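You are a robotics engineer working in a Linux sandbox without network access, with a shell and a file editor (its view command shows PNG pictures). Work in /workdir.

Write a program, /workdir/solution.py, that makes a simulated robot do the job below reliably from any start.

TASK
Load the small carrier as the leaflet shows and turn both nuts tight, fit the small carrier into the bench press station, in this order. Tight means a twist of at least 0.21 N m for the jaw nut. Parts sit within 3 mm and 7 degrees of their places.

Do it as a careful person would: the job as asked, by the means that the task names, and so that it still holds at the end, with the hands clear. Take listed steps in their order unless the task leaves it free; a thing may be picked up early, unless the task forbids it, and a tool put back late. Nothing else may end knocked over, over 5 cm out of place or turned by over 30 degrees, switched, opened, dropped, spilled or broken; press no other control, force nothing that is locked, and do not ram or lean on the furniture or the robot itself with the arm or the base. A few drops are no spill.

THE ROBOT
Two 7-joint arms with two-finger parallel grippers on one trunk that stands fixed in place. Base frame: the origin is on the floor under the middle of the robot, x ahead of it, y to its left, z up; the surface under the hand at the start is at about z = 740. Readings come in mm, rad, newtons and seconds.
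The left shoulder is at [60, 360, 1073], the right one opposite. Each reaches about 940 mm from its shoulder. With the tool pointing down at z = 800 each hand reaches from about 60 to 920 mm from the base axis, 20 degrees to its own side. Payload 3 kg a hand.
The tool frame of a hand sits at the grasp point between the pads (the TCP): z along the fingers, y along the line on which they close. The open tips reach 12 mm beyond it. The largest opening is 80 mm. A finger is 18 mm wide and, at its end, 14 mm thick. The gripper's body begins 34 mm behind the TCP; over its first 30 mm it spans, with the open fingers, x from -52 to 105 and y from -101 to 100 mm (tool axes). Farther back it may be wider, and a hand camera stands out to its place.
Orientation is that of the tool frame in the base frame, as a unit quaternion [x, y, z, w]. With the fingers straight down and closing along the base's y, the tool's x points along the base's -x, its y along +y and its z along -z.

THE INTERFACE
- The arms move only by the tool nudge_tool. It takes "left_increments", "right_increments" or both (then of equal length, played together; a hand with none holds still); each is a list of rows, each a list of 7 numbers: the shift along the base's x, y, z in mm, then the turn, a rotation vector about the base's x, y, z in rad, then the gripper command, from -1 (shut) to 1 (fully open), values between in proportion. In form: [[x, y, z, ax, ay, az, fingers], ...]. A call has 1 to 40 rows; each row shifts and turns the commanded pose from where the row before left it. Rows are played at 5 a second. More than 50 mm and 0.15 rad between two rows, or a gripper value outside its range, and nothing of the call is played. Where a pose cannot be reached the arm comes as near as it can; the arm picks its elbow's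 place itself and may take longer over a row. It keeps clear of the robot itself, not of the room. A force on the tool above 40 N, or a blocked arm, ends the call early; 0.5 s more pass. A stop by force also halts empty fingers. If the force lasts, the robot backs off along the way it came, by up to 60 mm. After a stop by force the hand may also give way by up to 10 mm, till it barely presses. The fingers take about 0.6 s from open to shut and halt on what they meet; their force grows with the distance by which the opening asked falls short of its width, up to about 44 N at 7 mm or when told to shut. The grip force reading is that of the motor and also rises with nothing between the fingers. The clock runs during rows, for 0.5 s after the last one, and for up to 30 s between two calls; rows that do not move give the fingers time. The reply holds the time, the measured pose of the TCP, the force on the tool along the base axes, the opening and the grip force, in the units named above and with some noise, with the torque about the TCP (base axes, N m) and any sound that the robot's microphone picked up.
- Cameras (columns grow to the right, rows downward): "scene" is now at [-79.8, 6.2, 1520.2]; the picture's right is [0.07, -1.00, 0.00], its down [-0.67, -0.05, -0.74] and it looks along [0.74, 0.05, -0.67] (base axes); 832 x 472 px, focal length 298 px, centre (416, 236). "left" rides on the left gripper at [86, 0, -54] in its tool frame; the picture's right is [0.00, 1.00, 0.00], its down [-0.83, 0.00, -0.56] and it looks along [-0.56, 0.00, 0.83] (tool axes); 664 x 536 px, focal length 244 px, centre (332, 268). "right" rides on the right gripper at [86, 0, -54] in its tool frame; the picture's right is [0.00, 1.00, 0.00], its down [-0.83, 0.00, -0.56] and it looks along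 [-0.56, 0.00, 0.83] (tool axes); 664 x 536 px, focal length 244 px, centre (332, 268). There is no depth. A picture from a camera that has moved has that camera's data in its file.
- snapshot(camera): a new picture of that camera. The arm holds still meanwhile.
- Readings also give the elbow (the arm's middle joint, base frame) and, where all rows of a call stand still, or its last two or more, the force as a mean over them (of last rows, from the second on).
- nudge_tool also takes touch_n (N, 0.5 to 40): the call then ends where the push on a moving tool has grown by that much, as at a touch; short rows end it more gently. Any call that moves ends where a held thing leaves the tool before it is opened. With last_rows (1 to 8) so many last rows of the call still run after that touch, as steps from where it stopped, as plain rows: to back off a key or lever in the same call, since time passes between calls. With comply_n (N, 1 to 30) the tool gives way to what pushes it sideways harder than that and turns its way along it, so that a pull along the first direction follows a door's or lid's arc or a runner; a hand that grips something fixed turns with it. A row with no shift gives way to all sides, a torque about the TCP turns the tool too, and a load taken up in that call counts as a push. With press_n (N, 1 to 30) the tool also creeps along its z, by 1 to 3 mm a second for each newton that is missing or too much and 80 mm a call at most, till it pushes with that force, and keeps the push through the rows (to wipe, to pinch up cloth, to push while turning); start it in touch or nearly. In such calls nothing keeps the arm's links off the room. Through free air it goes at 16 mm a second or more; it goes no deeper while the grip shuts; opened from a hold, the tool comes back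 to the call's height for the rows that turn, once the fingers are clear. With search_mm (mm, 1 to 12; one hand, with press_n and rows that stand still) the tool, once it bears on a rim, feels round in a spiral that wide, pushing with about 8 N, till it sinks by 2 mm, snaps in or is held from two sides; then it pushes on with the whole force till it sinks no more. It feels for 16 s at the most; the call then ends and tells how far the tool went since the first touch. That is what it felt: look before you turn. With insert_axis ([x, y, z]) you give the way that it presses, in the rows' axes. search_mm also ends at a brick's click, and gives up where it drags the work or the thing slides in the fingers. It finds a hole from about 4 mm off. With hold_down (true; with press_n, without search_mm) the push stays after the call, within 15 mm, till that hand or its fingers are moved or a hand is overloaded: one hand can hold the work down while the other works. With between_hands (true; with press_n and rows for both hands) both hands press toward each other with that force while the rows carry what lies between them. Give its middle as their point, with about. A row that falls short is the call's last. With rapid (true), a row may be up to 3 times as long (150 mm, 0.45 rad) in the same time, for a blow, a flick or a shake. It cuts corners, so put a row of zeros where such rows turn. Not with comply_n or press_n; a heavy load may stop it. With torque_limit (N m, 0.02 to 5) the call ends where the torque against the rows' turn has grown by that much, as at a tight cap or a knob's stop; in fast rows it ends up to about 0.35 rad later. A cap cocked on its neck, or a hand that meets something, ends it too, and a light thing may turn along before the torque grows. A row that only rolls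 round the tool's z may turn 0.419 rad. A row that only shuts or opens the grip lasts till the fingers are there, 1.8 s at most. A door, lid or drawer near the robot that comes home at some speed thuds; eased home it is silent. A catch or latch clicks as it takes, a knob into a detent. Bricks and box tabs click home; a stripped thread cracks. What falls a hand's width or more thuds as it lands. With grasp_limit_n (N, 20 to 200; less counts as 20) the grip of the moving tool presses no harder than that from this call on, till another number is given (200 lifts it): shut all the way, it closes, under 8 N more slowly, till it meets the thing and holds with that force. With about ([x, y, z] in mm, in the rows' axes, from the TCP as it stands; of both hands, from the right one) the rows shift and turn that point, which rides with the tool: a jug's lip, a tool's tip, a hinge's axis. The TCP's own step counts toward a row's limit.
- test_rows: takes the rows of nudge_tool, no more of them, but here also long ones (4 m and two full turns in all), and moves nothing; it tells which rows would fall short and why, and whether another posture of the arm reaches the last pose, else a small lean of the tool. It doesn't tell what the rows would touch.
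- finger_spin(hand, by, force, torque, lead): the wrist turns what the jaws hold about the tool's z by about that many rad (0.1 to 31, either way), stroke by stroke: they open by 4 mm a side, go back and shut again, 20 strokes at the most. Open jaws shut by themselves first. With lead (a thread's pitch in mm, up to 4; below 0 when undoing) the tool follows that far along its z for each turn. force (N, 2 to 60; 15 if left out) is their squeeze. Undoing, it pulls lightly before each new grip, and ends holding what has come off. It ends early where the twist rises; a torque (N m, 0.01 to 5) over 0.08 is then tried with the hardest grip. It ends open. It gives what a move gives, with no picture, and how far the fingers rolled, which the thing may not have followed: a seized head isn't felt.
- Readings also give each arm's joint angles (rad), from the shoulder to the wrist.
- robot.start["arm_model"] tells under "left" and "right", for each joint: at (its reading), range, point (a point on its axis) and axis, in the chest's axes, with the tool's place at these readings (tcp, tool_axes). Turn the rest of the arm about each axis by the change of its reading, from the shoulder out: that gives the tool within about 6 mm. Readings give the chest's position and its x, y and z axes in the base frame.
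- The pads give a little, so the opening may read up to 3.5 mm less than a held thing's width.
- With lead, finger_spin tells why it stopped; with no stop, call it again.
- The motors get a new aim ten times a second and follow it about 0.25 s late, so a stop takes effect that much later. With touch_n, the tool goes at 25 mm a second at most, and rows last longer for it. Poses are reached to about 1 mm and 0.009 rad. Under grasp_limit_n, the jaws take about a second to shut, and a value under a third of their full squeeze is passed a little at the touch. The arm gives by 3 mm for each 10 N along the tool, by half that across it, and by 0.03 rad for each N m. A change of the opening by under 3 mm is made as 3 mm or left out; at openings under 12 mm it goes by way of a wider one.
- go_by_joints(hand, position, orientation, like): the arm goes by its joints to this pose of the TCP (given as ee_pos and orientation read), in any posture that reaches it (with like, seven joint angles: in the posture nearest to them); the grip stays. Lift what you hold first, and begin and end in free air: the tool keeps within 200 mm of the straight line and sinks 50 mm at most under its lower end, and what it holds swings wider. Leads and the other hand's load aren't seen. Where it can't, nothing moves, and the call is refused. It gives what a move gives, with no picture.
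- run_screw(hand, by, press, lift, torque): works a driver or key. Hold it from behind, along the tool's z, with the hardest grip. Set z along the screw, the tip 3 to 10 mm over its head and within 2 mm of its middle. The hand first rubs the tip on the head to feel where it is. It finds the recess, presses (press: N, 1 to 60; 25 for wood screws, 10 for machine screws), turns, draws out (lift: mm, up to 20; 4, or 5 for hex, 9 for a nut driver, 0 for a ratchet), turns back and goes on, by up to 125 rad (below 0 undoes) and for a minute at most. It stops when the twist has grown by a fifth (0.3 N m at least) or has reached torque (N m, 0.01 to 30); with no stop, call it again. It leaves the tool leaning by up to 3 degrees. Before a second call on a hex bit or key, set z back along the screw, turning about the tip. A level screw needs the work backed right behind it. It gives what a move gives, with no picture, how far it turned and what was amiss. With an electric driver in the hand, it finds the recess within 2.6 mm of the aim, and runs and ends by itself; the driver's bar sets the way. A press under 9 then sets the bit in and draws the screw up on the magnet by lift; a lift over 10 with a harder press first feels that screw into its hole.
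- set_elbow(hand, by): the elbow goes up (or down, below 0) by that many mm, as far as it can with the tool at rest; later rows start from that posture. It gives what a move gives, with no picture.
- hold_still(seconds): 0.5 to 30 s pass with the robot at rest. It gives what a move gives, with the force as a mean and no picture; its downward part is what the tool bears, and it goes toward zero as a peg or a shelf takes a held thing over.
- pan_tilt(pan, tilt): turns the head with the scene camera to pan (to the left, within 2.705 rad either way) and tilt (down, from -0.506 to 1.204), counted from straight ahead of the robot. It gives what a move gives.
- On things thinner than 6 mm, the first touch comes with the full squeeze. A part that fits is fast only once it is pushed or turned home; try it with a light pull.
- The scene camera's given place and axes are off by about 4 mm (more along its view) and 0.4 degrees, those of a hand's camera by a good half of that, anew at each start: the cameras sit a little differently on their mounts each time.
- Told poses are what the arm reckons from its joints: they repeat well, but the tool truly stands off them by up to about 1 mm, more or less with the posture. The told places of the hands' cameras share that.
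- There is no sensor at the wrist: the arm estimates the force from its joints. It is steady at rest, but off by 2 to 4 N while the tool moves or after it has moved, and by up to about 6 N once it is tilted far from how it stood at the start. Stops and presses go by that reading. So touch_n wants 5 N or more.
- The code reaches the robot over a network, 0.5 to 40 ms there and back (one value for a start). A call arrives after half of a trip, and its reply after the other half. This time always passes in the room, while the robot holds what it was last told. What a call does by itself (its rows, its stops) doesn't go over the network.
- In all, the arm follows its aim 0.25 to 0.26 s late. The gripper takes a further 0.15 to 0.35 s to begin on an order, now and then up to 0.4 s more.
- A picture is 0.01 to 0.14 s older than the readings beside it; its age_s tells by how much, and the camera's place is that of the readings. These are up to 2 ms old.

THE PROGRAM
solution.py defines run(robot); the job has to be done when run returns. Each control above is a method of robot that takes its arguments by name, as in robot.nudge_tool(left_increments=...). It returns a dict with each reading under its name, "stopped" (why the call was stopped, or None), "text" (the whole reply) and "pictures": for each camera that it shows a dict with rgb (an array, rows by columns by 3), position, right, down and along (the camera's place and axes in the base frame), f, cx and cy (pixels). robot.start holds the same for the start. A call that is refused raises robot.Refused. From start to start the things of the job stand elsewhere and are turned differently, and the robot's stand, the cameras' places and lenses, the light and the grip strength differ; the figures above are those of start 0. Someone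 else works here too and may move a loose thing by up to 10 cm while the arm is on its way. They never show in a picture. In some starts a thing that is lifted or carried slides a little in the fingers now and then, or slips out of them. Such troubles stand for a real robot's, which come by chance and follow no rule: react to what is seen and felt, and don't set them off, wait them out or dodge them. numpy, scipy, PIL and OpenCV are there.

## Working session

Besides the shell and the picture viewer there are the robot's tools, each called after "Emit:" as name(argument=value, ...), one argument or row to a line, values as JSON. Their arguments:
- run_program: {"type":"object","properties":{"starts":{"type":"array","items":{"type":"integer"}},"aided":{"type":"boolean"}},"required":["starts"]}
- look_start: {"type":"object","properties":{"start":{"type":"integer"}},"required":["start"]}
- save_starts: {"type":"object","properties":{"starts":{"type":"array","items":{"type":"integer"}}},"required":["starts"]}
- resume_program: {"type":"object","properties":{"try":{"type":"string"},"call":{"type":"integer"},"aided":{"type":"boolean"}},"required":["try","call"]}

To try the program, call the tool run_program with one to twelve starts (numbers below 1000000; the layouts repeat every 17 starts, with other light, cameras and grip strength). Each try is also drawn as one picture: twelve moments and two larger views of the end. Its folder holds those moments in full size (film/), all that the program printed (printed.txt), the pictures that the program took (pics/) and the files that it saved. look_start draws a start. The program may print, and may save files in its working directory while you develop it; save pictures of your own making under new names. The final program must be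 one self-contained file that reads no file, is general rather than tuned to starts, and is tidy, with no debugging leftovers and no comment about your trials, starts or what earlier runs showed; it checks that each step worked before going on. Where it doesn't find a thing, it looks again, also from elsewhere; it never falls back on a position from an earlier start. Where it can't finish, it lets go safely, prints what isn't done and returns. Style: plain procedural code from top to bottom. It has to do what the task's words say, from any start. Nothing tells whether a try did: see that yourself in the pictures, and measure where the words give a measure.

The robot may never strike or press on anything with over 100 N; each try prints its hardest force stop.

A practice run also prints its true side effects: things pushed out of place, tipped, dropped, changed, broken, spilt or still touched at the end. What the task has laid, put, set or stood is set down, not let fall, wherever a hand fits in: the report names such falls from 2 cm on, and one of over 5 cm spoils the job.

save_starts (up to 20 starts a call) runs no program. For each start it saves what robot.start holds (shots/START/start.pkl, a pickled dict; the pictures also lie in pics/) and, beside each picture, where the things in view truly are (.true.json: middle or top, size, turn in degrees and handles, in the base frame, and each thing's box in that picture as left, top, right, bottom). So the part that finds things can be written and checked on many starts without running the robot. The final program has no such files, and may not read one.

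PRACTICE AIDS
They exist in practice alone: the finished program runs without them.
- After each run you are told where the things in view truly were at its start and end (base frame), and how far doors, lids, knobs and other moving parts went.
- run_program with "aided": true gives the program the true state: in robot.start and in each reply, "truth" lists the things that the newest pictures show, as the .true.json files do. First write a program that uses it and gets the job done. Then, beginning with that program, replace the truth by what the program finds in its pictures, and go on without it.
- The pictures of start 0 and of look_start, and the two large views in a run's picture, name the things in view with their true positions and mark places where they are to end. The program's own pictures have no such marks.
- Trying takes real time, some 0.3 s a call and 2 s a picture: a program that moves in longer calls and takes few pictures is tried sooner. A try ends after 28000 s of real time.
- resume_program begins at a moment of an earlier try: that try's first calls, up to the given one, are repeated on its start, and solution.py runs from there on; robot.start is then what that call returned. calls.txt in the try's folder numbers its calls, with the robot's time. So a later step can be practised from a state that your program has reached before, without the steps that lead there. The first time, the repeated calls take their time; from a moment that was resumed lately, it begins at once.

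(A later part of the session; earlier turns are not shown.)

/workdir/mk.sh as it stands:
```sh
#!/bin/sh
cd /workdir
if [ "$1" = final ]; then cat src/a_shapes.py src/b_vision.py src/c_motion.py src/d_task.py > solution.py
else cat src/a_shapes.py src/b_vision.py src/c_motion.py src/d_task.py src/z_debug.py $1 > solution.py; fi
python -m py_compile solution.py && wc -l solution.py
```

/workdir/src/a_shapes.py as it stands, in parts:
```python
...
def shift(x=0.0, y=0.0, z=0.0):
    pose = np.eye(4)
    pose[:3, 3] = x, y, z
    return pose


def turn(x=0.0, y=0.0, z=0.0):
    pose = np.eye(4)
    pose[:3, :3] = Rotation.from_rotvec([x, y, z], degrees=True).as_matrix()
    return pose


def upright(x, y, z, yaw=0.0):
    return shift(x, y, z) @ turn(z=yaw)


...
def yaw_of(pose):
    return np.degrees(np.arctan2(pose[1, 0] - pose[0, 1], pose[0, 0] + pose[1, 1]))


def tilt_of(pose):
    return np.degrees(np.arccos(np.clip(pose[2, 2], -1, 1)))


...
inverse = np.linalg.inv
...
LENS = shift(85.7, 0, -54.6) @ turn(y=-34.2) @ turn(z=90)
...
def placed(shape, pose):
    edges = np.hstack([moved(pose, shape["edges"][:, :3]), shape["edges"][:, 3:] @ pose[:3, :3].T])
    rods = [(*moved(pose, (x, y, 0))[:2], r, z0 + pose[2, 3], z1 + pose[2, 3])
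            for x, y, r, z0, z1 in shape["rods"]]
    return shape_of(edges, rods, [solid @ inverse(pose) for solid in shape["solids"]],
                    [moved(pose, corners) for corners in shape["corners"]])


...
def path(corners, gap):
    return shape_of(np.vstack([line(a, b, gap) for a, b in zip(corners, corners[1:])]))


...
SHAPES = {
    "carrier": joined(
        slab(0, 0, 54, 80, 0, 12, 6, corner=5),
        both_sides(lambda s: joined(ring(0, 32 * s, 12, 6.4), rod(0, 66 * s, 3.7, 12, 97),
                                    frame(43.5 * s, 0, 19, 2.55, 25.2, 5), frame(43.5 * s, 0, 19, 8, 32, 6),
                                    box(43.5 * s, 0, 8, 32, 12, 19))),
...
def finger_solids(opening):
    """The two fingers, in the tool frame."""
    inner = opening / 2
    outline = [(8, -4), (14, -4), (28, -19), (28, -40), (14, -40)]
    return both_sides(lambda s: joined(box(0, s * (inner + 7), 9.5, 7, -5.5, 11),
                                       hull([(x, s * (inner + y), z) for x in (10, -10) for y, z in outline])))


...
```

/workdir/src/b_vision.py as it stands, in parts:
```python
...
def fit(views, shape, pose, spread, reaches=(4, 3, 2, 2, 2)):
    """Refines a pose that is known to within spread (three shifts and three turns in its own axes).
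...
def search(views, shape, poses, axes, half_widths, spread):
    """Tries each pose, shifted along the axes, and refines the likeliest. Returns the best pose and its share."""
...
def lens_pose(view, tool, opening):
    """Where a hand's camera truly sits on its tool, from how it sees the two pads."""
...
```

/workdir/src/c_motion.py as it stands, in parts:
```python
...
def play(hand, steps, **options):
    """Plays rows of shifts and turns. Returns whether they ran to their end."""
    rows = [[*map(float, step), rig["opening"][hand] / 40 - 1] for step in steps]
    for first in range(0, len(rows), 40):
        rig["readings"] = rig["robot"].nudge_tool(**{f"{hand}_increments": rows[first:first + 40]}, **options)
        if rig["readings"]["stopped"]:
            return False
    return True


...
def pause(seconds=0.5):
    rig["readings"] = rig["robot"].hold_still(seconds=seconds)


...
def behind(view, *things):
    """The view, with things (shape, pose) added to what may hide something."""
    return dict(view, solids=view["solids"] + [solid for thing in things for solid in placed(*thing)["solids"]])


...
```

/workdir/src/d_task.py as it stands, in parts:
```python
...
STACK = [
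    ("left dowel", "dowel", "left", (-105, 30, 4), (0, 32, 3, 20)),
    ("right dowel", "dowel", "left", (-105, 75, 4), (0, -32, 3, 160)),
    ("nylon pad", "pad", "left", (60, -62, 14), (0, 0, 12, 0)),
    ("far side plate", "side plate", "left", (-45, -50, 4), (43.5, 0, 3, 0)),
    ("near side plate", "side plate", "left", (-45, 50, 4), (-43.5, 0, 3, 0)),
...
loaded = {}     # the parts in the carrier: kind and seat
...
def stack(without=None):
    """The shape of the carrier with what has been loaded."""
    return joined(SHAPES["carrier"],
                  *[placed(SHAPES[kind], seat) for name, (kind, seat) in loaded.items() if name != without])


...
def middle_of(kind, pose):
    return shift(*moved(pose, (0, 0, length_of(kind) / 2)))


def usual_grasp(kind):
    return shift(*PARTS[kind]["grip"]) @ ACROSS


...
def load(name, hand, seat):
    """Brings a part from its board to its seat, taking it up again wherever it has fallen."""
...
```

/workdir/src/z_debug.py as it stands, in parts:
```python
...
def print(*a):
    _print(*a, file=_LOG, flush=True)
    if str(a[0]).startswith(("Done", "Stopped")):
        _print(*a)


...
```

View /tmp/m.png

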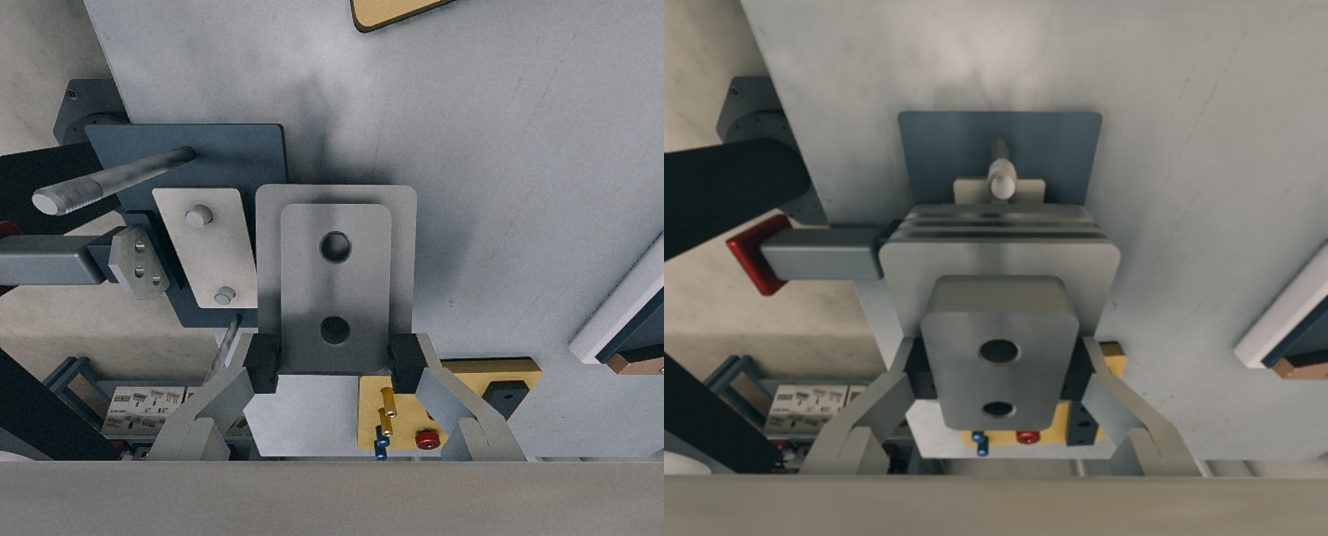

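```bash
cd /workdir && python3 - <<'E'
import glob,re,collections,numpy as np
S=collections.defaultdict(list)
for f in sorted(glob.glob('runs/04[5-9]_*/log.txt')+glob.glob('runs/05*/log.txt')):
    L=[l for l in open(f) if ' see_hold ' in l]
    for a,b in zip(L[::2],L[1::2]):
        k=re.search(r'see_hold (.*?) \(',a).group(1)
        sa=float(re.search(r'share ([\d.]+)',a).group(1)); sb=float(re.search(r'share ([\d.]+)',b).group(1))
        S[k].append((sa,sb))
        if max(sa,sb)<0.6 or sb>sa+0.12: print(f[5:18],a[:150].rstrip(),'\n      ->',b[30:90])
for k,v in S.items():
    v=np.array(v); print(k,len(v),np.percentile(v.max(1),[0,2,10,50]).round(2))
E
grep -h "left the tool" runs/0[3-5]*/log.txt | cut -c1-90 | head -40
```

```text
046_start74/l  238.2 c163   #163 see_hold jaw (639.7 91.7 849.5 y-179.6 t0.1) share 0.24 | true-est [0.3 0.3] z [846.0, 856.0] yaw 1.0 tilt 0 
      -> w (639.8 91.3 846.1 y-179.5 t0.2) share 0.87 | true-est [0.2
054_start74/l  112.5 c78   #78 see_hold pad (640.2 90.6 779.9 y0.1 t0.3) share 0.41 | true-est [-0.2 -0.6] z [775.0, 788.0] yaw 0.0 tilt 3 
      -> (640.2 91.0 777.4 y0.2 t2.9) share 0.85 | true-est [-0.2 -1.
054_start84/l  782.4 c494   #494 see_hold guide (639.8 66.2 836.2 y178.5 t0.1) share 0.52 | true-est [ 0.2 -4.2] z [823.0, 866.0] yaw -2.0 tilt 16 
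      -> ide (640.4 55.4 826.2 y178.7 t15.4) share 0.86 | true-est [-
057_start107/  138.4 c99   #99 see_hold side plate (682.8 91.8 769.5 y0.3 t0.4) share 0.59 | true-est [0.2 0.2] z [763.0, 809.0] yaw 0.0 tilt 0 
      ->  plate (682.7 90.7 762.4 y-0.1 t0.4) share 1.00 | true-est [
057_start107/  195.0 c139   #139 see_hold head (640.1 92.9 800.0 y0.2 t0.1) share 0.11 | true-est [-0.1 -0.9] z [793.0, 848.0] yaw 0.0 tilt 0 
      -> ad (640.1 93.0 793.7 y0.2 t0.3) share 0.94 | true-est [-0.1 
guide 51 [0.69 0.69 0.76 0.86]
drift 51 [0.71 0.71 0.73 0.8 ]
dowel 50 [0.68 0.74 0.75 0.83]
pad 27 [0.75 0.76 0.8  0.88]
side plate 50 [0.9  0.92 0.94 0.97]
head 25 [0.84 0.85 0.87 0.92]
jaw 25 [0.82 0.82 0.85 0.88]
nut 54 [0.72 0.73 0.78 0.84]
 697.2 c479    r carry {} [674.6 -13.1 876.7] F [0.1, -0.8, 1.0] Tz 0.13 w 0.0 22.5 STOP  
1176.3 c646    r carry {} [ 618.5 -122.6  795.7] F [0.1, -0.3, 3.4] Tz 0.12 w 0.0 23.9 STO
 860.9 c542    l nose_onto_bed {} [786.   89.3 844.7] F [0.6, -1.2, -1.2] Tz 0.12 w 25.9 0
 885.0 c552    l nose_onto_bed {} [781.2  88.9 846.3] F [0.8, -1.2, 0.3] Tz -0.08 w 25.9 0
 910.1 c562    l nose_onto_bed {} [775.1  90.5 846.1] F [0.7, -1.8, -0.1] Tz 0.06 w 0.0 5.
 933.2 c572    l nose_onto_bed {} [768.5  90.2 845.4] F [-1.2, -1.3, 0.1] Tz 0.13 w 0.0 16
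 956.9 c582    l nose_onto_bed {} [770.   90.8 846.4] F [0.5, -1.5, -1.4] Tz 0.12 w 0.0 5.
1006.9 c608    l nose_onto_bed {} [785.2  89.9 846.6] F [0.2, -0.3, -1.4] Tz -0.12 w 0.0 1
1030.5 c618    l nose_onto_bed {} [782.1  90.9 844.6] F [0.9, -1.5, -0.8] Tz 0.12 w 0.0 11
1053.9 c628    l nose_onto_bed {} [777.   91.1 846.1] F [1.3, -1.7, -1.3] Tz 0.15 w 0.0 15
1076.7 c638    l nose_onto_bed {} [777.2  91.4 845. ] F [0.6, -1.4, -0.7] Tz 0.1 w 25.9 0.
1100.4 c648    l nose_onto_bed {} [772.8  91.4 846.3] F [-1.4, -1.8, -0.2] Tz 0.07 w 0.0 5
  81.1 c55    l carry {} [749.4  90.3 814.2] F [-2.6, 2.6, -0.3] Tz -0.06 w 0.0 29.2 STOP 
 227.3 c108    l carry {} [570.2 -70.7 819. ] F [-2.3, 3.1, -2.3] Tz 0.04 w 0.0 27.7 STOP 
  50.8 c35    l carry {} [748.6  98.4 807.7] F [-1.1, -1.5, 1.9] Tz 0.07 w 0.0 25.5 STOP  
 177.0 c103    l carry {} [775.1 196.8 779.2] F [-0.6, -0.6, 0.5] Tz 0.01 w 0.0 17.7 STOP 
 278.8 c154    l carry {} [692.6 306.2 806.4] F [-3.5, 0.7, 0.1] Tz 0.07 w 0.0 24.7 STOP  
 859.4 c514    r carry {} [ 613.4 -139.9  797.4] F [2.1, 1.4, -1.1] Tz 0.03 w 0.0 24.3 STO
 869.5 c558    l _run {} [793.6  88.2 839.7] F [0.7, -0.6, 0.7] Tz 0.09 w 0.0 15.7 STOP  t
 897.5 c578    l _run {} [799.5  87.7 841.7] F [-0.4, -1.5, 0.0] Tz 0.1 w 25.9 0.1 STOP  t
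 929.8 c598    l _run {} [796.2  87.2 840.1] F [0.1, -0.8, 0.3] Tz 0.09 w 25.9 0.1 STOP  t
 877.6 c554    l let_go {'touch_n': 6} [779.9 159.4 840.2] F [-1.0, 0.4, -2.4] Tz 0.25 w 3
  78.0 c55    l carry {} [617.9 409.5 809. ] F [-0.5, 1.0, 1.6] Tz -0.19 w 0.0 29.9 STOP  
 448.9 c212    l carry {} [729.6  83.7 807.6] F [1.2, 1.1, 1.8] Tz 0.07 w 0.0 26.8 STOP  t
 701.0 c332    l carry {} [749.  191.8 779.6] F [-0.1, 2.9, 0.1] Tz -0.14 w 7.2 0.0 STOP  
 893.8 c448    r carry {} [ 797.  -176.7  797.1] F [-0.2, -1.6, -2.2] Tz 0.08 w 19.9 0.1 S
 104.4 c75    l carry {} [778.9 253.1 779.7] F [-1.3, -1.6, 1.5] Tz 0.09 w 16.4 0.1 STOP  
  77.0 c55    l carry {} [678.1 245.  823.8] F [-1.5, 0.8, 0.1] Tz -0.17 w 0.0 31.2 STOP  
 228.0 c147    l carry {} [671.5 376.4 808.2] F [-1.3, 0.6, -1.2] Tz 0.09 w 0.0 27.2 STOP 
 158.4 c115    l carry {} [701.6 457.9 807.8] F [1.8, -0.3, -1.0] Tz 0.13 w 0.0 20.9 STOP 
  76.2 c55    l carry {} [679.8 216.7 803.2] F [-0.8, 1.5, -0.8] Tz 0.19 w 0.0 18.9 STOP  
  46.9 c35    l carry {} [641.8 297.2 813.5] F [-0.5, 1.9, -0.9] Tz -0.16 w 0.0 32.2 STOP 
 170.9 c106    l carry {} [770.6 199.6 779.8] F [1.3, 1.1, -0.5] Tz -0.03 w 6.9 0.1 STOP  
 331.9 c201    l carry {} [736.   93.7 851.2] F [0.6, 0.4, 0.2] Tz 0.03 w 0.0 3.1 STOP  th
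 779.1 c515    r carry {} [658.8 -56.4 817. ] F [-0.2, -1.2, -1.2] Tz -0.1 w 0.0 32.1 STOP
```

```bash
cd /workdir && python3 - <<'E'
import glob,json,os
for r in ('066_start121','056_start104'):
    D=f'runs/{r}/'
    snaps=[l.split() for l in open(D+'calls.txt') if 'snapshot' in l]
    fs=[f for f in sorted(glob.glob(D+'pics/*.png')) if not os.path.basename(f).startswith('000')]
    print(r,' '.join('c%s:%s'%(c[0],','.join(str(round(x)) for x in json.load(open(f[:-4]+'.json'))['position'])) for f,c in zip(fs,snaps) if 140<int(c[0])<470))
E
```

```text
066_start121 c147:639,177,891 c151:711,-190,859 c160:641,6,918 c168:639,4,910 c171:645,-232,857 c180:639,71,916 c188:639,72,927 c191:643,-152,858 c200:640,-62,916 c208:641,-62,928 c212:386,87,814 c218:687,231,931 c222:686,227,901 c228:686,228,898 c235:686,228,899 c242:686,226,898 c248:686,226,897 c254:686,227,895 c261:686,226,895 c267:686,226,892 c274:686,226,894 c277:694,88,931 c281:695,87,900 c287:694,87,899 c294:694,87,899 c300:694,87,897 c306:694,87,896 c313:694,87,896 c319:694,87,894 c326:693,87,893 c333:693,88,893 c336:693,88,893 c342:684,226,924 c346:685,226,894 c352:693,88,923 c356:694,88,892 c362:684,228,924 c366:684,227,894 c372:693,88,924 c376:694,87,892 c383:684,226,923 c387:684,226,893 c395:694,88,924 c399:693,87,892 c406:684,228,922 c410:684,226,893 c417:694,86,923 c421:693,87,894 c429:683,226,923 c433:685,225,893 c447:582,-127,868 c456:636,21,928 c464:635,20,921 c467:584,-173,868
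056_start104 c148:643,175,895 c152:710,-191,858 c161:642,6,916 c169:642,3,908 c172:644,-234,858 c181:642,69,916 c189:643,68,926 c192:641,-154,857 c201:643,-64,916 c209:641,-65,928 c213:390,89,812 c219:689,226,928 c223:690,227,900 c230:692,226,899 c236:691,226,898 c243:691,226,898 c249:691,227,897 c255:691,227,895 c262:691,226,895 c268:691,227,893 c274:691,227,893 c278:699,86,930 c282:699,86,901 c288:700,86,899 c295:699,86,899 c301:700,86,897 c307:700,86,896 c314:701,86,895 c320:701,86,894 c326:700,86,892 c333:701,86,894 c336:701,86,894 c342:692,224,924 c346:692,226,894 c352:700,86,923 c356:700,88,894 c363:692,225,924 c367:692,226,894 c374:699,85,924 c378:700,85,893 c385:689,225,923 c389:692,224,893 c396:698,86,923 c400:699,84,895 c407:690,224,924 c411:692,224,894 c419:702,83,923 c423:699,84,894 c430:694,224,923 c434:693,224,894 c448:580,-130,869 c457:643,18,928 c466:642,17,917 c469:583,-173,868
```

```bash
cd /workdir && sed -n '330,440p' runs/066_start121/calls.txt | tr '\n' ';' | sed 's/nudge_tool/n/g;s/hold_still/h/g;s/snapshot/S/g; s/ s / /g'; cat > solution.py <<'E'
def run(robot):
    print([l[:330] for l in robot.start["text"].split("\n") if l and not l.startswith(("chest", "head pan", "truth")) and "joint" not in l and "elbow" not in l])
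    for t in robot.snapshot(camera="right")["truth"]:
        if t["name"] in ("small carrier", "jaw nut", "clamp jaw"):
            print(t["name"], t["centre"], t["foot_top_z"], t["yaw"], t["tilt"])
E
```

```text
330 492.5 n;331 493.8 n;332 494.9 h;333 494.9 S;334 496.5 n;335 497.5 h;336 497.5 S;337 500.2 n;338 500.9 n;339 502.3 n;340 505.0 n;341 506.1 h;342 506.1 S;343 508.6 n;344 510.2 n;345 511.2 h;346 511.3 S;347 514.0 n;348 514.8 n;349 516.1 n;350 518.1 n;351 519.1 h;352 519.2 S;353 521.0 n;354 522.6 n;355 523.6 h;356 523.7 S;357 525.8 n;358 526.6 n;359 527.9 n;360 530.0 n;361 531.0 h;362 531.1 S;363 532.8 n;364 534.4 n;365 535.5 h;366 535.5 S;367 537.7 n;368 538.4 n;369 539.8 n;370 541.7 n;371 542.8 h;372 542.8 S;373 544.5 n;374 546.1 n;375 547.1 h;376 547.1 S;377 549.8 n;378 550.8 n;379 555.5 n;380 556.7 n;381 564.5 n;382 565.6 h;383 565.6 S;384 567.3 n;385 568.9 n;386 570.0 h;387 570.0 S;388 571.6 n;389 573.4 n;390 574.8 n;391 579.5 n;392 580.7 n;393 588.4 n;394 589.4 h;395 589.5 S;396 591.2 n;397 592.8 n;398 593.9 h;399 593.9 S;400 596.6 n;401 597.9 n;402 602.7 n;403 604.9 n;404 613.0 n;405 614.0 h;406 614.0 S;407 615.8 n;408 617.4 n;409 618.5 h;410 618.5 S;411 620.6 n;412 621.7 n;413 626.5 n;414 628.3 n;415 635.8 n;416 636.9 h;417 636.9 S;418 639.0 n;419 640.6 n;420 641.6 h;421 641.6 S;422 643.2 n;423 645.1 n;424 646.6 n;425 651.4 n;426 652.7 n;427 660.8 n;428 661.9 h;429 661.9 S;430 663.8 n;431 665.4 n;432 666.4 h;433 666.5 S;434 668.6 n;435 669.7 n;436 674.5 n;437 675.8 n;438 677.2 n;439 678.5 n;440 683.7 n;
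```

Emit:
resume_program(
  try="066_start121",
  call=377,
  aided=true,
)

```text
start 121: the program ran to its end; ended at 550 s after 1 calls; force stops 0; side effects: sc carrier is still touched; sc nut0 is still touched; picture: runs/069_start121/film.png
truly, at the start (base frame, mm): small carrier middle [682.0, 93.0, 789.0], turned -90.0 degrees; carrier dowel middle [610.0, 397.0, 757.0], turned -85.0 degrees; side plate middle [672.0, 377.0, 767.0], turned -85.0 degrees; carrier dowel middle [613.0, 352.0, 757.0], turned -85.0 degrees; side plate middle [680.0, 277.0, 767.0], turned -85.0 degrees; nylon pad middle [785.0, 274.0, 758.0], turned -85.0 degrees; finned head middle [775.0, 397.0, 781.0], turned -85.0 degrees; clamp jaw middle [708.0, -104.0, 763.0], turned -88.0 degrees; short guide middle [579.0, -43.0, 764.0], turned -88.0 degrees; guide drift middle [582.0, -131.0, 761.0], turned -88.0 degrees; short guide middle [581.0, -87.0, 764.0], turned -88.0 degrees; guide drift middle [584.0, -175.0, 761.0], turned -88.0 degrees; jaw nut middle [640.0, -67.0, 765.0], turned -88.0 degrees; jaw nut middle [643.0, -147.0, 765.0], turned -88.0 degrees; bench press station top [910.0, 90.0, 770.0], turned -90.0 degrees; jaw board middle [647.0, -107.0, 752.0], turned -88.0 degrees
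truly, at the end (base frame, mm): small carrier middle [587.0, 89.0, 789.0], turned -90.0 degrees; carrier dowel middle [636.0, 56.0, 756.0], turned -90.0 degrees; side plate middle [593.0, 89.0, 766.0], turned -90.0 degrees; carrier dowel middle [637.0, 120.0, 756.0], turned -90.0 degrees; side plate middle [680.0, 88.0, 766.0], turned -90.0 degrees; nylon pad middle [637.0, 89.0, 756.0], turned -90.0 degrees; finned head middle [636.0, 88.0, 787.0], turned -90.0 degrees; clamp jaw middle [636.0, 88.0, 819.0], turned -90.0 degrees; short guide middle [579.0, -43.0, 764.0], turned -88.0 degrees; guide drift middle [582.0, -131.0, 761.0], turned -88.0 degrees; short guide middle [581.0, -87.0, 764.0], turned -88.0 degrees; guide drift middle [584.0, -175.0, 761.0], turned -88.0 degrees; jaw nut middle [636.0, 22.0, 831.0], turned -129.0 degrees; jaw nut middle [637.0, 154.0, 832.0], turned -131.0 degrees; bench press station top [910.0, 90.0, 770.0], turned -90.0 degrees; jaw board middle [647.0, -107.0, 752.0], turned -88.0 degrees
['t: 549.8', 'left_ee_pos: [486.7, 91.5, 768.2]', 'left_orientation: [0.001, 0.965, 0.003, 0.262]', 'left_ft_force: [-1.4, -2.6, -1.7]', 'left_mean force: [-1.29, -2.96, -1.64]', 'left_ft_torque: [0.1, -0.35, -0.34]', 'left_grip_width: 41.9', 'left_gripper_force: 41.1', 'right_ee_pos: [636.1, 22.5, 838.7]', 'right_orientation: [0.913, 0.408, -0.001, 0.002]', 'right_ft_force: [0.0, 0.2, 1.8]', 'right_mean force: [-0.49, 0.0, 1.89]', 'right_ft_torque: [0.05, 0.13, 0.14]', 'right_grip_width: 28.9', 'right_gripper_force: 41.0']
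small carrier [587.0, 89.0, 789.0] [740.0, 838.0] -90.0 0
clamp jaw [636.0, 88.0, 819.0] [814.0, 824.0] -90.0 0
jaw nut [636.0, 22.0, 831.0] [824.0, 839.0] -129.0 0
jaw nut [637.0, 154.0, 832.0] [824.0, 839.0] -131.0 0
```

Emit:
resume_program(
  try="066_start121",
  call=391,
  aided=true,
)

```text
start 121: the program ran to its end; ended at 580 s after 1 calls; force stops 0; side effects: sc carrier is still touched; sc nut1 is still touched; picture: runs/070_start121/film.png
truly, at the start (base frame, mm): small carrier middle [682.0, 93.0, 789.0], turned -90.0 degrees; carrier dowel middle [610.0, 397.0, 757.0], turned -85.0 degrees; side plate middle [672.0, 377.0, 767.0], turned -85.0 degrees; carrier dowel middle [613.0, 352.0, 757.0], turned -85.0 degrees; side plate middle [680.0, 277.0, 767.0], turned -85.0 degrees; nylon pad middle [785.0, 274.0, 758.0], turned -85.0 degrees; finned head middle [775.0, 397.0, 781.0], turned -85.0 degrees; clamp jaw middle [708.0, -104.0, 763.0], turned -88.0 degrees; short guide middle [579.0, -43.0, 764.0], turned -88.0 degrees; guide drift middle [582.0, -131.0, 761.0], turned -88.0 degrees; short guide middle [581.0, -87.0, 764.0], turned -88.0 degrees; guide drift middle [584.0, -175.0, 761.0], turned -88.0 degrees; jaw nut middle [640.0, -67.0, 765.0], turned -88.0 degrees; jaw nut middle [643.0, -147.0, 765.0], turned -88.0 degrees; bench press station top [910.0, 90.0, 770.0], turned -90.0 degrees; jaw board middle [647.0, -107.0, 752.0], turned -88.0 degrees
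truly, at the end (base frame, mm): small carrier middle [587.0, 89.0, 789.0], turned -90.0 degrees; side plate middle [593.0, 89.0, 766.0], turned -91.0 degrees; nylon pad middle [637.0, 89.0, 756.0], turned -90.0 degrees; finned head middle [636.0, 88.0, 787.0], turned -90.0 degrees; clamp jaw middle [636.0, 88.0, 819.0], turned -90.0 degrees; short guide middle [579.0, -43.0, 764.0], turned -88.0 degrees; guide drift middle [582.0, -131.0, 761.0], turned -88.0 degrees; short guide middle [581.0, -87.0, 764.0], turned -88.0 degrees; jaw nut middle [636.0, 22.0, 831.0], turned 142.0 degrees; jaw nut middle [637.0, 154.0, 831.0], turned 63.0 degrees; bench press station top [910.0, 90.0, 770.0], turned -90.0 degrees; head board middle [720.0, 331.0, 747.0], turned -85.0 degrees; jaw board middle [647.0, -107.0, 752.0], turned -88.0 degrees
['t: 579.5', 'left_ee_pos: [486.4, 91.7, 768.2]', 'left_orientation: [0.003, 0.965, 0.003, 0.261]', 'left_ft_force: [1.0, -0.5, -1.4]', 'left_ft_torque: [-0.48, -0.42, -0.25]', 'left_grip_width: 41.9', 'left_gripper_force: 40.5', 'right_ee_pos: [636.8, 154.1, 839.3]', 'right_orientation: [0.205, 0.979, 0.0, -0.003]', 'right_ft_force: [-0.9, -1.0, 0.3]', 'right_ft_torque: [0.13, -0.2, 0.33]', 'right_grip_width: 28.9', 'right_gripper_force: 41.5']
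small carrier [587.0, 89.0, 789.0] [740.0, 838.0] -90.0 0
clamp jaw [636.0, 88.0, 819.0] [814.0, 824.0] -90.0 0
jaw nut [636.0, 22.0, 831.0] [824.0, 839.0] 142.0 0
jaw nut [637.0, 154.0, 831.0] [824.0, 839.0] 63.0 0
```

Emit:
resume_program(
  try="066_start121",
  call=436,
  aided=true,
)

```text
start 121: the program ran to its end; ended at 675 s after 1 calls; force stops 0; side effects: sc carrier is still touched; sc nut1 is still touched; picture: runs/071_start121/film.png
truly, at the start (base frame, mm): small carrier middle [682.0, 93.0, 789.0], turned -90.0 degrees; carrier dowel middle [610.0, 397.0, 757.0], turned -85.0 degrees; side plate middle [672.0, 377.0, 767.0], turned -85.0 degrees; carrier dowel middle [613.0, 352.0, 757.0], turned -85.0 degrees; side plate middle [680.0, 277.0, 767.0], turned -85.0 degrees; nylon pad middle [785.0, 274.0, 758.0], turned -85.0 degrees; finned head middle [775.0, 397.0, 781.0], turned -85.0 degrees; clamp jaw middle [708.0, -104.0, 763.0], turned -88.0 degrees; short guide middle [579.0, -43.0, 764.0], turned -88.0 degrees; guide drift middle [582.0, -131.0, 761.0], turned -88.0 degrees; short guide middle [581.0, -87.0, 764.0], turned -88.0 degrees; guide drift middle [584.0, -175.0, 761.0], turned -88.0 degrees; jaw nut middle [640.0, -67.0, 765.0], turned -88.0 degrees; jaw nut middle [643.0, -147.0, 765.0], turned -88.0 degrees; bench press station top [910.0, 90.0, 770.0], turned -90.0 degrees; jaw board middle [647.0, -107.0, 752.0], turned -88.0 degrees
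truly, at the end (base frame, mm): small carrier middle [587.0, 87.0, 789.0], turned -91.0 degrees; side plate middle [592.0, 87.0, 766.0], turned -91.0 degrees; nylon pad middle [636.0, 86.0, 756.0], turned -91.0 degrees; finned head middle [636.0, 86.0, 787.0], turned -91.0 degrees; clamp jaw middle [636.0, 86.0, 819.0], turned -91.0 degrees; short guide middle [579.0, -43.0, 764.0], turned -88.0 degrees; guide drift middle [582.0, -131.0, 761.0], turned -88.0 degrees; short guide middle [581.0, -87.0, 764.0], turned -88.0 degrees; jaw nut middle [635.0, 20.0, 831.0], turned 141.0 degrees; jaw nut middle [638.0, 152.0, 831.0], turned 63.0 degrees; bench press station top [910.0, 90.0, 770.0], turned -90.0 degrees; head board middle [720.0, 331.0, 747.0], turned -85.0 degrees; jaw board middle [647.0, -107.0, 752.0], turned -88.0 degrees
['t: 674.5', 'left_ee_pos: [486.2, 91.2, 768.2]', 'left_orientation: [0.009, 0.965, 0.001, 0.261]', 'left_ft_force: [-0.8, -1.4, -1.1]', 'left_ft_torque: [0.3, -0.19, 0.02]', 'left_grip_width: 41.9', 'left_gripper_force: 40.5', 'right_ee_pos: [636.3, 152.1, 839.4]', 'right_orientation: [0.168, 0.986, 0.0, -0.002]', 'right_ft_force: [-0.2, -1.8, 0.5]', 'right_ft_torque: [0.27, 0.01, 0.53]', 'right_grip_width: 28.6', 'right_gripper_force: 41.5']
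small carrier [587.0, 87.0, 789.0] [740.0, 838.0] -91.0 0
clamp jaw [636.0, 86.0, 819.0] [814.0, 824.0] -91.0 0
jaw nut [635.0, 20.0, 831.0] [824.0, 839.0] 141.0 0
jaw nut [638.0, 152.0, 831.0] [824.0, 839.0] 63.0 0
```

```bash
cd /workdir && cat res.py; sed -n 120,200p src/z_debug.py; cat src/_res.py | head -30
```

```text
#!/usr/bin/env python3
"""res.py RUN CALL codefile : build a dev solution that resumes with the state stored at or before CALL"""
import sys, pickle, base64, subprocess
run, call, code = sys.argv[1], int(sys.argv[2]), open(sys.argv[3]).read()
log, states = pickle.load(open(f"/workdir/runs/{run}/log.pkl", "rb"))[:2]
k = max(c for c in states if c <= call)
name, a, bench, loaded, lens, opening, waiting, held = (list(states[k]) + [{}, {}])[:8]
print("state at", k, name, [x for x in a if isinstance(x, str)], "loaded", list(loaded), opening)
blob = base64.b64encode(pickle.dumps((bench, loaded, lens, opening, waiting, held))).decode()
body = "\n".join("    " + l for l in code.split("\n"))
open("/workdir/src/_res.py", "w").write(f'''

def _run(robot):
    import base64
    b, l, lens, opening, w, h = _pk.loads(base64.b64decode("{blob}"))
    bench.update(b); loaded.update(l); waiting.update(w); held.update(h); rig["lens"] = lens
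    rig.update(robot=robot, readings=robot.start, opening=opening)
    _D["calls"] = {call}
{body}
''')
subprocess.run(["./mk.sh", "src/_res.py"], cwd="/workdir")

_refine = refine


def refine(views, kind, pose, leans, relief):
    out, share = _refine(views, kind, pose, leans, relief)
    if len(leans) == 3:
        _say("     refine", len(leans), kind, _p(middle_of(kind, out) @ shift(*-out[:3, 3]) @ out), "share %.2f" % share, _true(kind, middle_of(kind, out)))
    return out, share


_sightings = sightings


def sightings(views, kind, centre, radius, relief, count):
    _D.setdefault("sight", []).append(dict(call=_D["calls"], kind=kind, centre=centre, radius=radius, loaded=dict(loaded), bench=dict(bench), waiting=dict(waiting), truth=_D["truth"],
                                           views=[{k: v for k, v in w.items() if k not in ("rgb", "maps", "solids")} for w in views]))
    radius > 50 and _say("     truly", [(t["centre"], t["yaw"] + 90, t["tilt"], t["foot_top_z"]) for t in _D["truth"] if t["name"] == _TN[kind]])
    return _sightings(views, kind, centre, radius, relief, count)


_pick = pick


def pick(hand, kind, pose, square, width):
    grasp = inverse(pose) @ square
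    if not alike(grasp, usual_grasp(kind), 0.1, 0.1) or tilt_of(pose) > 1:
        _say("     grasp", coordinates(hand, square), "in part", grasp[:3, 3], "z", grasp[:3, 2], "y", grasp[:3, 1], "w", width)
    return _pick(hand, kind, pose, square, width)


_play = play
_INJECT = {"p": 0.0, "most": 1, "rng": np.random.default_rng(0), "count": {}}


def play(hand, steps, **options):
    callers = [_sys._getframe(k).f_code.co_name for k in (1, 2, 3)]
    if "carry" in callers and _INJECT["p"] and rig["opening"][hand] == 0 and _INJECT["count"].get(len(loaded), 0) < _INJECT["most"]:
        hits = np.flatnonzero(_INJECT["rng"].random(len(steps)) < _INJECT["p"])
        if len(hits) and hits[0] < 36:
            k = hits[0]
            _INJECT["count"][len(loaded)] = _INJECT["count"].get(len(loaded), 0) + 1
            rows = [[*map(float, step), -1 if n < k else (held["width"] + 4) / 40 - 1] for n, step in enumerate(steps[:k + 3])]
            rig["readings"] = rig["robot"].nudge_tool(**{f"{hand}_increments": rows})
            pause(1.0)
            _say("!! INJECTED DROP", held["kind"], reading(hand, "ee_pos"))
            rise(hand, 20)
            grip(hand, 0)
            return False
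    return _play(hand, steps, **options)


_wind = wind_up


def wind_up():
    _tb.print_exc(limit=-4, file=_LOG)
    _wind()


_run = run


def run(robot):
    try:
        _run(_Robot(robot))
        _say("RETURNED")
    except Exception:
        _tb.print_exc(limit=-3, file=_sys.stdout)
        for c in ("left", "right", "scene"):
            robot.snapshot(camera=c)
    finally:
        _pk.dump((_D["log"], _D.get("states"), _D.get("sight")), open("log.pkl", "wb"))


def _run(robot):
    import base64
    b, l, lens, opening, w, h = _pk.loads(base64.b64decode("gASVeg4AAAAAAAAofZQojAlqYXcgYm9hcmSUjBZudW1weS5fY29yZS5tdWx0aWFycmF5lIwMX3JlY29uc3RydWN0lJOUjAVudW1weZSMB25kYXJyYXmUk5RLAIWUQwFilIeUUpQoSwFLBEsEhpRoBYwFZHR5cGWUk5SMAmY4lImIh5RSlChLA4wBPJROTk5K/////0r/////SwB0lGKJQ4BBP2NgfzTvP2PJ87FlWsw/AAAAAAAAAAD2mg2Xx/uGQGPJ87FlWsy/QT9jYH807z8AAAAAAAAAAPqPRLvUemTAAAAAAAAAAAAAAAAAAAAAAAAAAAAAAPA/AAAAAAAgh0AAAAAAAAAAAAAAAAAAAAAAAAAAAAAAAAAAAAAAAADwP5R0lGKMCmhlYWQgYm9hcmSUaARoB0sAhZRoCYeUUpQoSwFLBEsEhpRoEYlDgPggeTvQ4+8/FWTuQdg3tT8AAAAAAAAAAH4j8WndsoVAFWTuQdg3tb/4IHk70OPvPwAAAAAAAAAAzjvzKU/Rd0AAAAAAAAAAAAAAAAAAAAAAAAAAAAAA8D8AAAAAACCHQAAAAAAAAAAAAAAAAAAAAAAAAAAAAAAAAAAAAAAAAPA/lHSUYowFcHJlc3OUaARoB0sAhZRoCYeUUpQoSwFLBEsEhpRoEYlDgPi29BD//+8/vF2Llg7sTr8AAAAAAAAAAMxCliZsCY5AvF2Llg7sTj/4tvQQ///vPwAAAAAAAAAArRo6dkt9VkAAAAAAAAAAAAAAAAAAAAAAAAAAAAAA8D8AAAAAACCHQAAAAAAAAAAAAAAAAAAAAAAAAAAAAAAAAAAAAAAAAPA/lHSUYowHY2FycmllcpRoBGgHSwCFlGgJh5RSlChLAUsESwSGlGgRiUOABBT/pt7/7z+MKJO3lyVgvxrwB2FdpHU/gw9IM8D3jUDtEAA5viFgP0mBr837/+8/9gxFR4YbNz8hywZGiKZWQG1W/RgVpXW/9+YoJd5sNr8RkYWY4v/vP1x7lxrhDYhAAAAAAAAAAAAAAAAAAAAAAAAAAAAAAAAAAAAAAAAA8D+UdJRidX2UKIwKbGVmdCBkb3dlbJSMBWRvd2VslGgEaAdLAIWUaAmHlFKUKEsBSwRLBIaUaBGJQ4AbLVJC9hHuP/QLinSo49W/AAAAAAAAAAAAAAAAAAAAAPQLinSo49U/Gy1SQvYR7j8AAAAAAAAAAAAAAAAAAEBAAAAAAAAAAAAAAAAAAAAAAP///////+8/AAAAAAAACEAAAAAAAAAAAAAAAAAAAAAAAAAAAAAAAAAAAAAAAADwP5R0lGKGlIwLcmlnaHQgZG93ZWyUaC1oBGgHSwCFlGgJh5RSlChLAUsESwSGlGgRiUOAGS1SQvYR7r/3C4p0qOPVvwAAAAAAAAAAAAAAAAAAAAD3C4p0qOPVPxktUkL2Ee6/AAAAAAAAAAAAAAAAAABAwAAAAAAAAAAAAAAAAAAAAAD9///////vPwAAAAAAAAhAAAAAAAAAAAAAAAAAAAAAAAAAAAAAAAAAAAAAAAAA8D+UdJRihpSMCW55bG9uIHBhZJSMA3BhZJRoBGgHSwCFlGgJh5RSlChLAUsESwSGlGgRiUOAAAAAAAAA8D8AAAAAAAAAAAAAAAAAAAAAAAAAAAAAAAAAAAAAAAAAAAAAAAAAAPA/AAAAAAAAAAAAAAAAAAAAAAAAAAAAAAAAAAAAAAAAAAAAAAAAAADwPwAAAAAAAChAAAAAAAAAAAAAAAAAAAAAAAAAAAAAAAAAAAAAAAAA8D+UdJRihpSMDmZhciBzaWRlIHBsYXRllIwKc2lk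ZSBwbGF0ZZRoBGgHSwCFlGgJh5RSlChLAUsESwSGlGgRiUOAAAAAAAAA8D8AAAAAAAAAAAAAAAAAAAAAAAAAAADARUAAAAAAAAAAAAAAAAAAAPA/AAAAAAAAAAAAAAAAAAAAAAAAAAAAAAAAAAAAAAAAAAAAAAAAAADwPwAAAAAAAAhAAAAAAAAAAAAAAAAAAAAAAAAAAAAAAAAAAAAAAAAA8D+UdJRihpSMD25lYXIgc2lkZSBwbGF0ZZRoR2gEaAdLAIWUaAmHlFKUKEsBSwRLBIaUaBGJQ4AAAAAAAADwPwAAAAAAAAAAAAAAAAAAAAAAAAAAAMBFwAAAAAAAAAAAAAAAAAAA8D8AAAAAAAAAAAAAAAAAAAAAAAAAAAAAAAAAAAAAAAAAAAAAAAAAAPA/AAAAAAAACEAAAAAAAAAAAAAAAAAAAAAAAAAAAAAAAAAAAAAAAADwP5R0lGKGlIwLZmlubmVkIGhlYWSUjARoZWFklGgEaAdLAIWUaAmHlFKUKEsBSwRLBIaUaBGJQ4AAAAAAAADwPwAAAAAAAAAAAAAAAAAAAAAAAAAAAAAAAAAAAAAAAAAAAAAAAAAA8D8AAAAAAAAAAAAAAAAAAAAAAAAAAAAAAAAAAAAAAAAAAAAAAAAAAPA/AAAAAAAANEAAAAAAAAAAAAAAAAAAAAAAAAAAAAAAAAAAAAAAAADwP5R0lGKGlIwJY2xhbXAgamF3lIwDamF3lGgEaAdLAIWUaAmHlFKUKEsBSwRLBIaUaBGJQ4AAAAAAAADwvwdcFDMmpqG8AAAAAAAAAAAAAAAAAAAAAAdcFDMmpqE8AAAAAAAA8L8AAAAAAAAAAAAAAAAAAAAAAAAAAAAAAAAAAAAAAAAAAAAAAAAAAPA/AAAAAACAUkAAAAAAAAAAAAAAAAAAAAAAAAAAAAAAAAAAAAAAAADwP5R0lGKGlIwIbGVmdCBudXSUjANudXSUaARoB0sAhZRoCYeUUpQoSwFLBEsEhpRoEYlDgAAAAAAAAPA/AAAAAAAAAAAAAAAAAAAAAAAAAAAAAAAAAAAAAAAAAAAAAAAAAADwPwAAAAAAAAAAAAAAAACAUEAAAAAAAAAAAAAAAAAAAAAAAAAAAAAA8D+wTaiZ6gBVQAAAAAAAAAAAAAAAAAAAAAAAAAAAAAAAAAAAAAAAAPA/lHSUYoaUjAlyaWdodCBudXSUaGpoBGgHSwCFlGgJh5RSlChLAUsESwSGlGgRiUOAAAAAAAAA8D8AAAAAAAAAAAAAAAAAAAAAAAAAAAAAAAAAAAAAAAAAAAAAAAAAAPA/AAAAAAAAAAAAAAAAAIBQwAAAAAAAAAAAAAAAAAAAAAAAAAAAAADwPyB8FvZ+CFVAAAAAAAAAAAAAAAAAAAAAAAAAAAAAAAAAAAAAAAAA8D+UdJRihpSMCmxlZnQgZ3VpZGWUjAVndWlkZZRoBGgHSwCFlGgJh5RSlChLAUsESwSGlGgRiUOAAAAAAAAA8L8HXBQzJqahvAAAAAAAAAAAAAAAAAAAAAAHXBQzJqahPAAAAAAAAPC/AAAAAAAAAAAAAAAAAAAyQAAAAAAAAAAAAAAAAAAAAAAAAAAAAADwPwAAAAAAAE5AAAAAAAAAAAAAAAAAAAAAAAAAAAAAAAAAAAAAAAAA8D+UdJRihpSMC3JpZ2h0IGd1aWRllGh7aARoB0sAhZRoCYeUUpQoSwFLBEsEhpRoEYlDgAAAAAAAAPC/B1wUMyamobwAAAAAAAAAAAAAAAAAAAAAB1wUMyamoTwAAAAAAADwvwAAAAAAAAAAAAAAAAAAMsAAAAAAAAAAAAAAAAAAAAAAAAAAAAAA8D8AAAAAAABOQAAAAAAAAAAAAAAAAAAAAAAAAAAAAAAAAAAAAAAAAPA/lHSUYoaUjApsZWZ0IGRyaWZ0lIwFZHJpZnSUaARoB0sAhZRoCYeUUpQoSwFLBEsEhpRoEYlDgAAAAAAAAPC/B1wUMyamobwAAAAAAAAAAAAAAAAAAAAAB1wUMyamoTwAAAAAAADwvwAAAAAAAAAAAAAAAAAAMkAAAAAAAAAAAAAAAAAAAAAAAAAAAAAA8D8AAAAAAMBVQAAAAAAAAAAAAAAAAAAAAAAAAAAAAAAAAAAAAAAAAPA/lHSUYoaUjAtyaWdodCBkcmlmdJRojGgEaAdLAIWUaAmHlFKUKEsBSwRLBIaUaBGJQ4AAAAAAAADwvwdcFDMmpqG8AAAAAAAAAAAAAAAAAAAAAAdcFDMmpqE8AAAAAAAA8L8AAAAAAAAAAAAAAAAAADLAAAAAAAAAAAAAAAAAAAAAAAAAAAAAAPA/AAAAAADAVUAAAAAAAAAAAAAAAAAAAAAAAAAAAAAAAAAAAAAAAADwP5R0lGKGlHV9lCiMBXJp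Z2h0lGgEaAdLAIWUaAmHlFKUKEsBSwRLBIaUaBGJQ4AkTF6UxOkVv/nlyePgfuq/xLmk56Dx4b+Y5lzj6YZVQIgconb//+8/ZIfvHvikPr92TtD6XL1BPwBZYpny//m/r6KZ/7VHR7+E4VGCoPHhv1gWCYfgfuo/oOc+NSV8SsAAAAAAAAAAAAAAAAAAAAAAAAAAAAAAAAAAAAAAAADwP5R0lGKMBGxlZnSUaARoB0sAhZRoCYeUUpQoSwFLBEsEhpRoEYlDgBPOaUQioWS/vBtFe7556r/aVbGUJ/nhvyAk9ClW7FVAV2cCBPf/7z88w1yGDO9nv8Nf/B9Kkie/AND2I5UFvL/6KJOAn3JYvwOsAHwj+eG/IepEesZ56j8ALx1jIbZMwAAAAAAAAAAAAAAAAAAAAAAAAAAAAAAAAAAAAAAAAPA/lHSUYnV9lChopEs0aJ1LUHV9lH2UKIwEa2luZJRojIwFd2lkdGiUR0AuzMzMzMzNjARob2xklGgEaAdLAIWUaAmHlFKUKEsBSwRLBIaUaBGJQ4AqexltbHDxPh1eXVed/+8/jZKu9nrdgz8AgFc7iXnFPzxjvaL6/+8//nUxU3RD1j4JygLhWIdivwCg1qvrxb8/gs4mZTuHYr/PL66ufN2DPykpH/qX/++/QLBqO8HcOkAAAAAAAAAAAAAAAAAAAAAAAAAAAAAAAAAAAAAAAADwP5R0lGJ1dJQu"))
    bench.update(b); loaded.update(l); waiting.update(w); held.update(h); rig["lens"] = lens
    rig.update(robot=robot, readings=robot.start, opening=opening)
    _D["calls"] = 572
    fit_into_press_old = fit_into_press
    for k in range(3):
        at = see_at_press(); _say("!! at", _p(at))
        _say("!! met", push_home(19))
    at = see_at_press(); _say("!! at", _p(at))
    make_way_for("right")
    
```

```bash
cd /workdir && ./mk.sh final && cat > t10.py <<'E'
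import json,glob,time
import numpy as np
from PIL import Image
from solution import *
import solution as S
def view_of(f,opening,lens=None):
    j=json.load(open(f[:-4]+'.json'))
    cam=shift(*j['position']); cam[:3,:3]=Rotation.from_matrix(np.stack([j[a] for a in ('right','down','along')],1)).as_matrix()
    tool=cam@inverse(LENS)
    v={"rgb":np.asarray(Image.open(f).convert('RGB'),np.float32),"f":j['f'],"tool":tool,"centre":np.array([j['cx'],j['cy']]),"solids":placed(finger_solids(opening),tool)["solids"]}
    v['camera']=tool@(LENS if lens is None else lens)
    return v
def P(p): return "(%.1f %.1f %.1f y%.1f t%.1f)"%(*p[:3,3],yaw_of(p),tilt_of(p))
if __name__=='__main__':
    D='runs/066_start112/pics/'
    f0=sorted(glob.glob(D+'*left.png'))[1]
    v=view_of(f0,79.6); lens,sh=lens_pose(v,v['tool'],79.6); print(sh)
    v=view_of(D+'164_left.png',45.8,lens)
    for name,kind,_,_,seat in STACK[:5]: loaded[name]=(kind,upright(*seat))
    v=behind(v,(stack(),upright(640,90,740)))
    tool,shape,hold=v['tool'],SHAPES['head'],inverse(usual_grasp('head'))
    into=np.kron(np.eye(2),abs(hold[:3,:3].T))
    p,s=fit([v],shape,tool@hold,into@(0.5,0.2,0.3,0.7,0.5,0.2)); print(P(p),s)
    level=np.cross(tool[:3,1],(0,0,1)); up=np.cross(level,tool[:3,1])
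    t=time.time();p,s=search([v],shape,[tool@turn(y=a)@hold for a in range(-24,25,3)],(up,level),(14,2),into@(1.5,.3,2,1.5,3,.5)); print(P(p),s,time.time()-t)
    for sags,hw in (((0,),(30,14)),((8,24),(9,14))):
        t=time.time();p,s=search([v],shape,[shift(z=-g)@tool@turn(y=a)@hold for a in range(-60,61,4) for g in sags],(up,level),hw,into@(3,.3,3,1.5,5,.5)); print(P(p),s,time.time()-t, P(middle_of('head',p)))
E
python3 t10.py
```

```text
1586 solution.py
1.0
(640.9 90.2 799.9 y0.4 t0.3) 0.1307435035067293
(641.0 87.6 794.9 y0.4 t3.0) 0.26011080189565644 0.3025825023651123
(640.6 137.1 806.1 y0.7 t60.8) 0.6226842792325131 0.23111724853515625 (640.7 113.6 819.3 y0.0 t0.0)
(641.5 83.4 778.3 y-0.1 t28.7) 0.9213644822210297 0.24024319648742676 (641.3 96.4 802.0 y0.0 t0.0)
```

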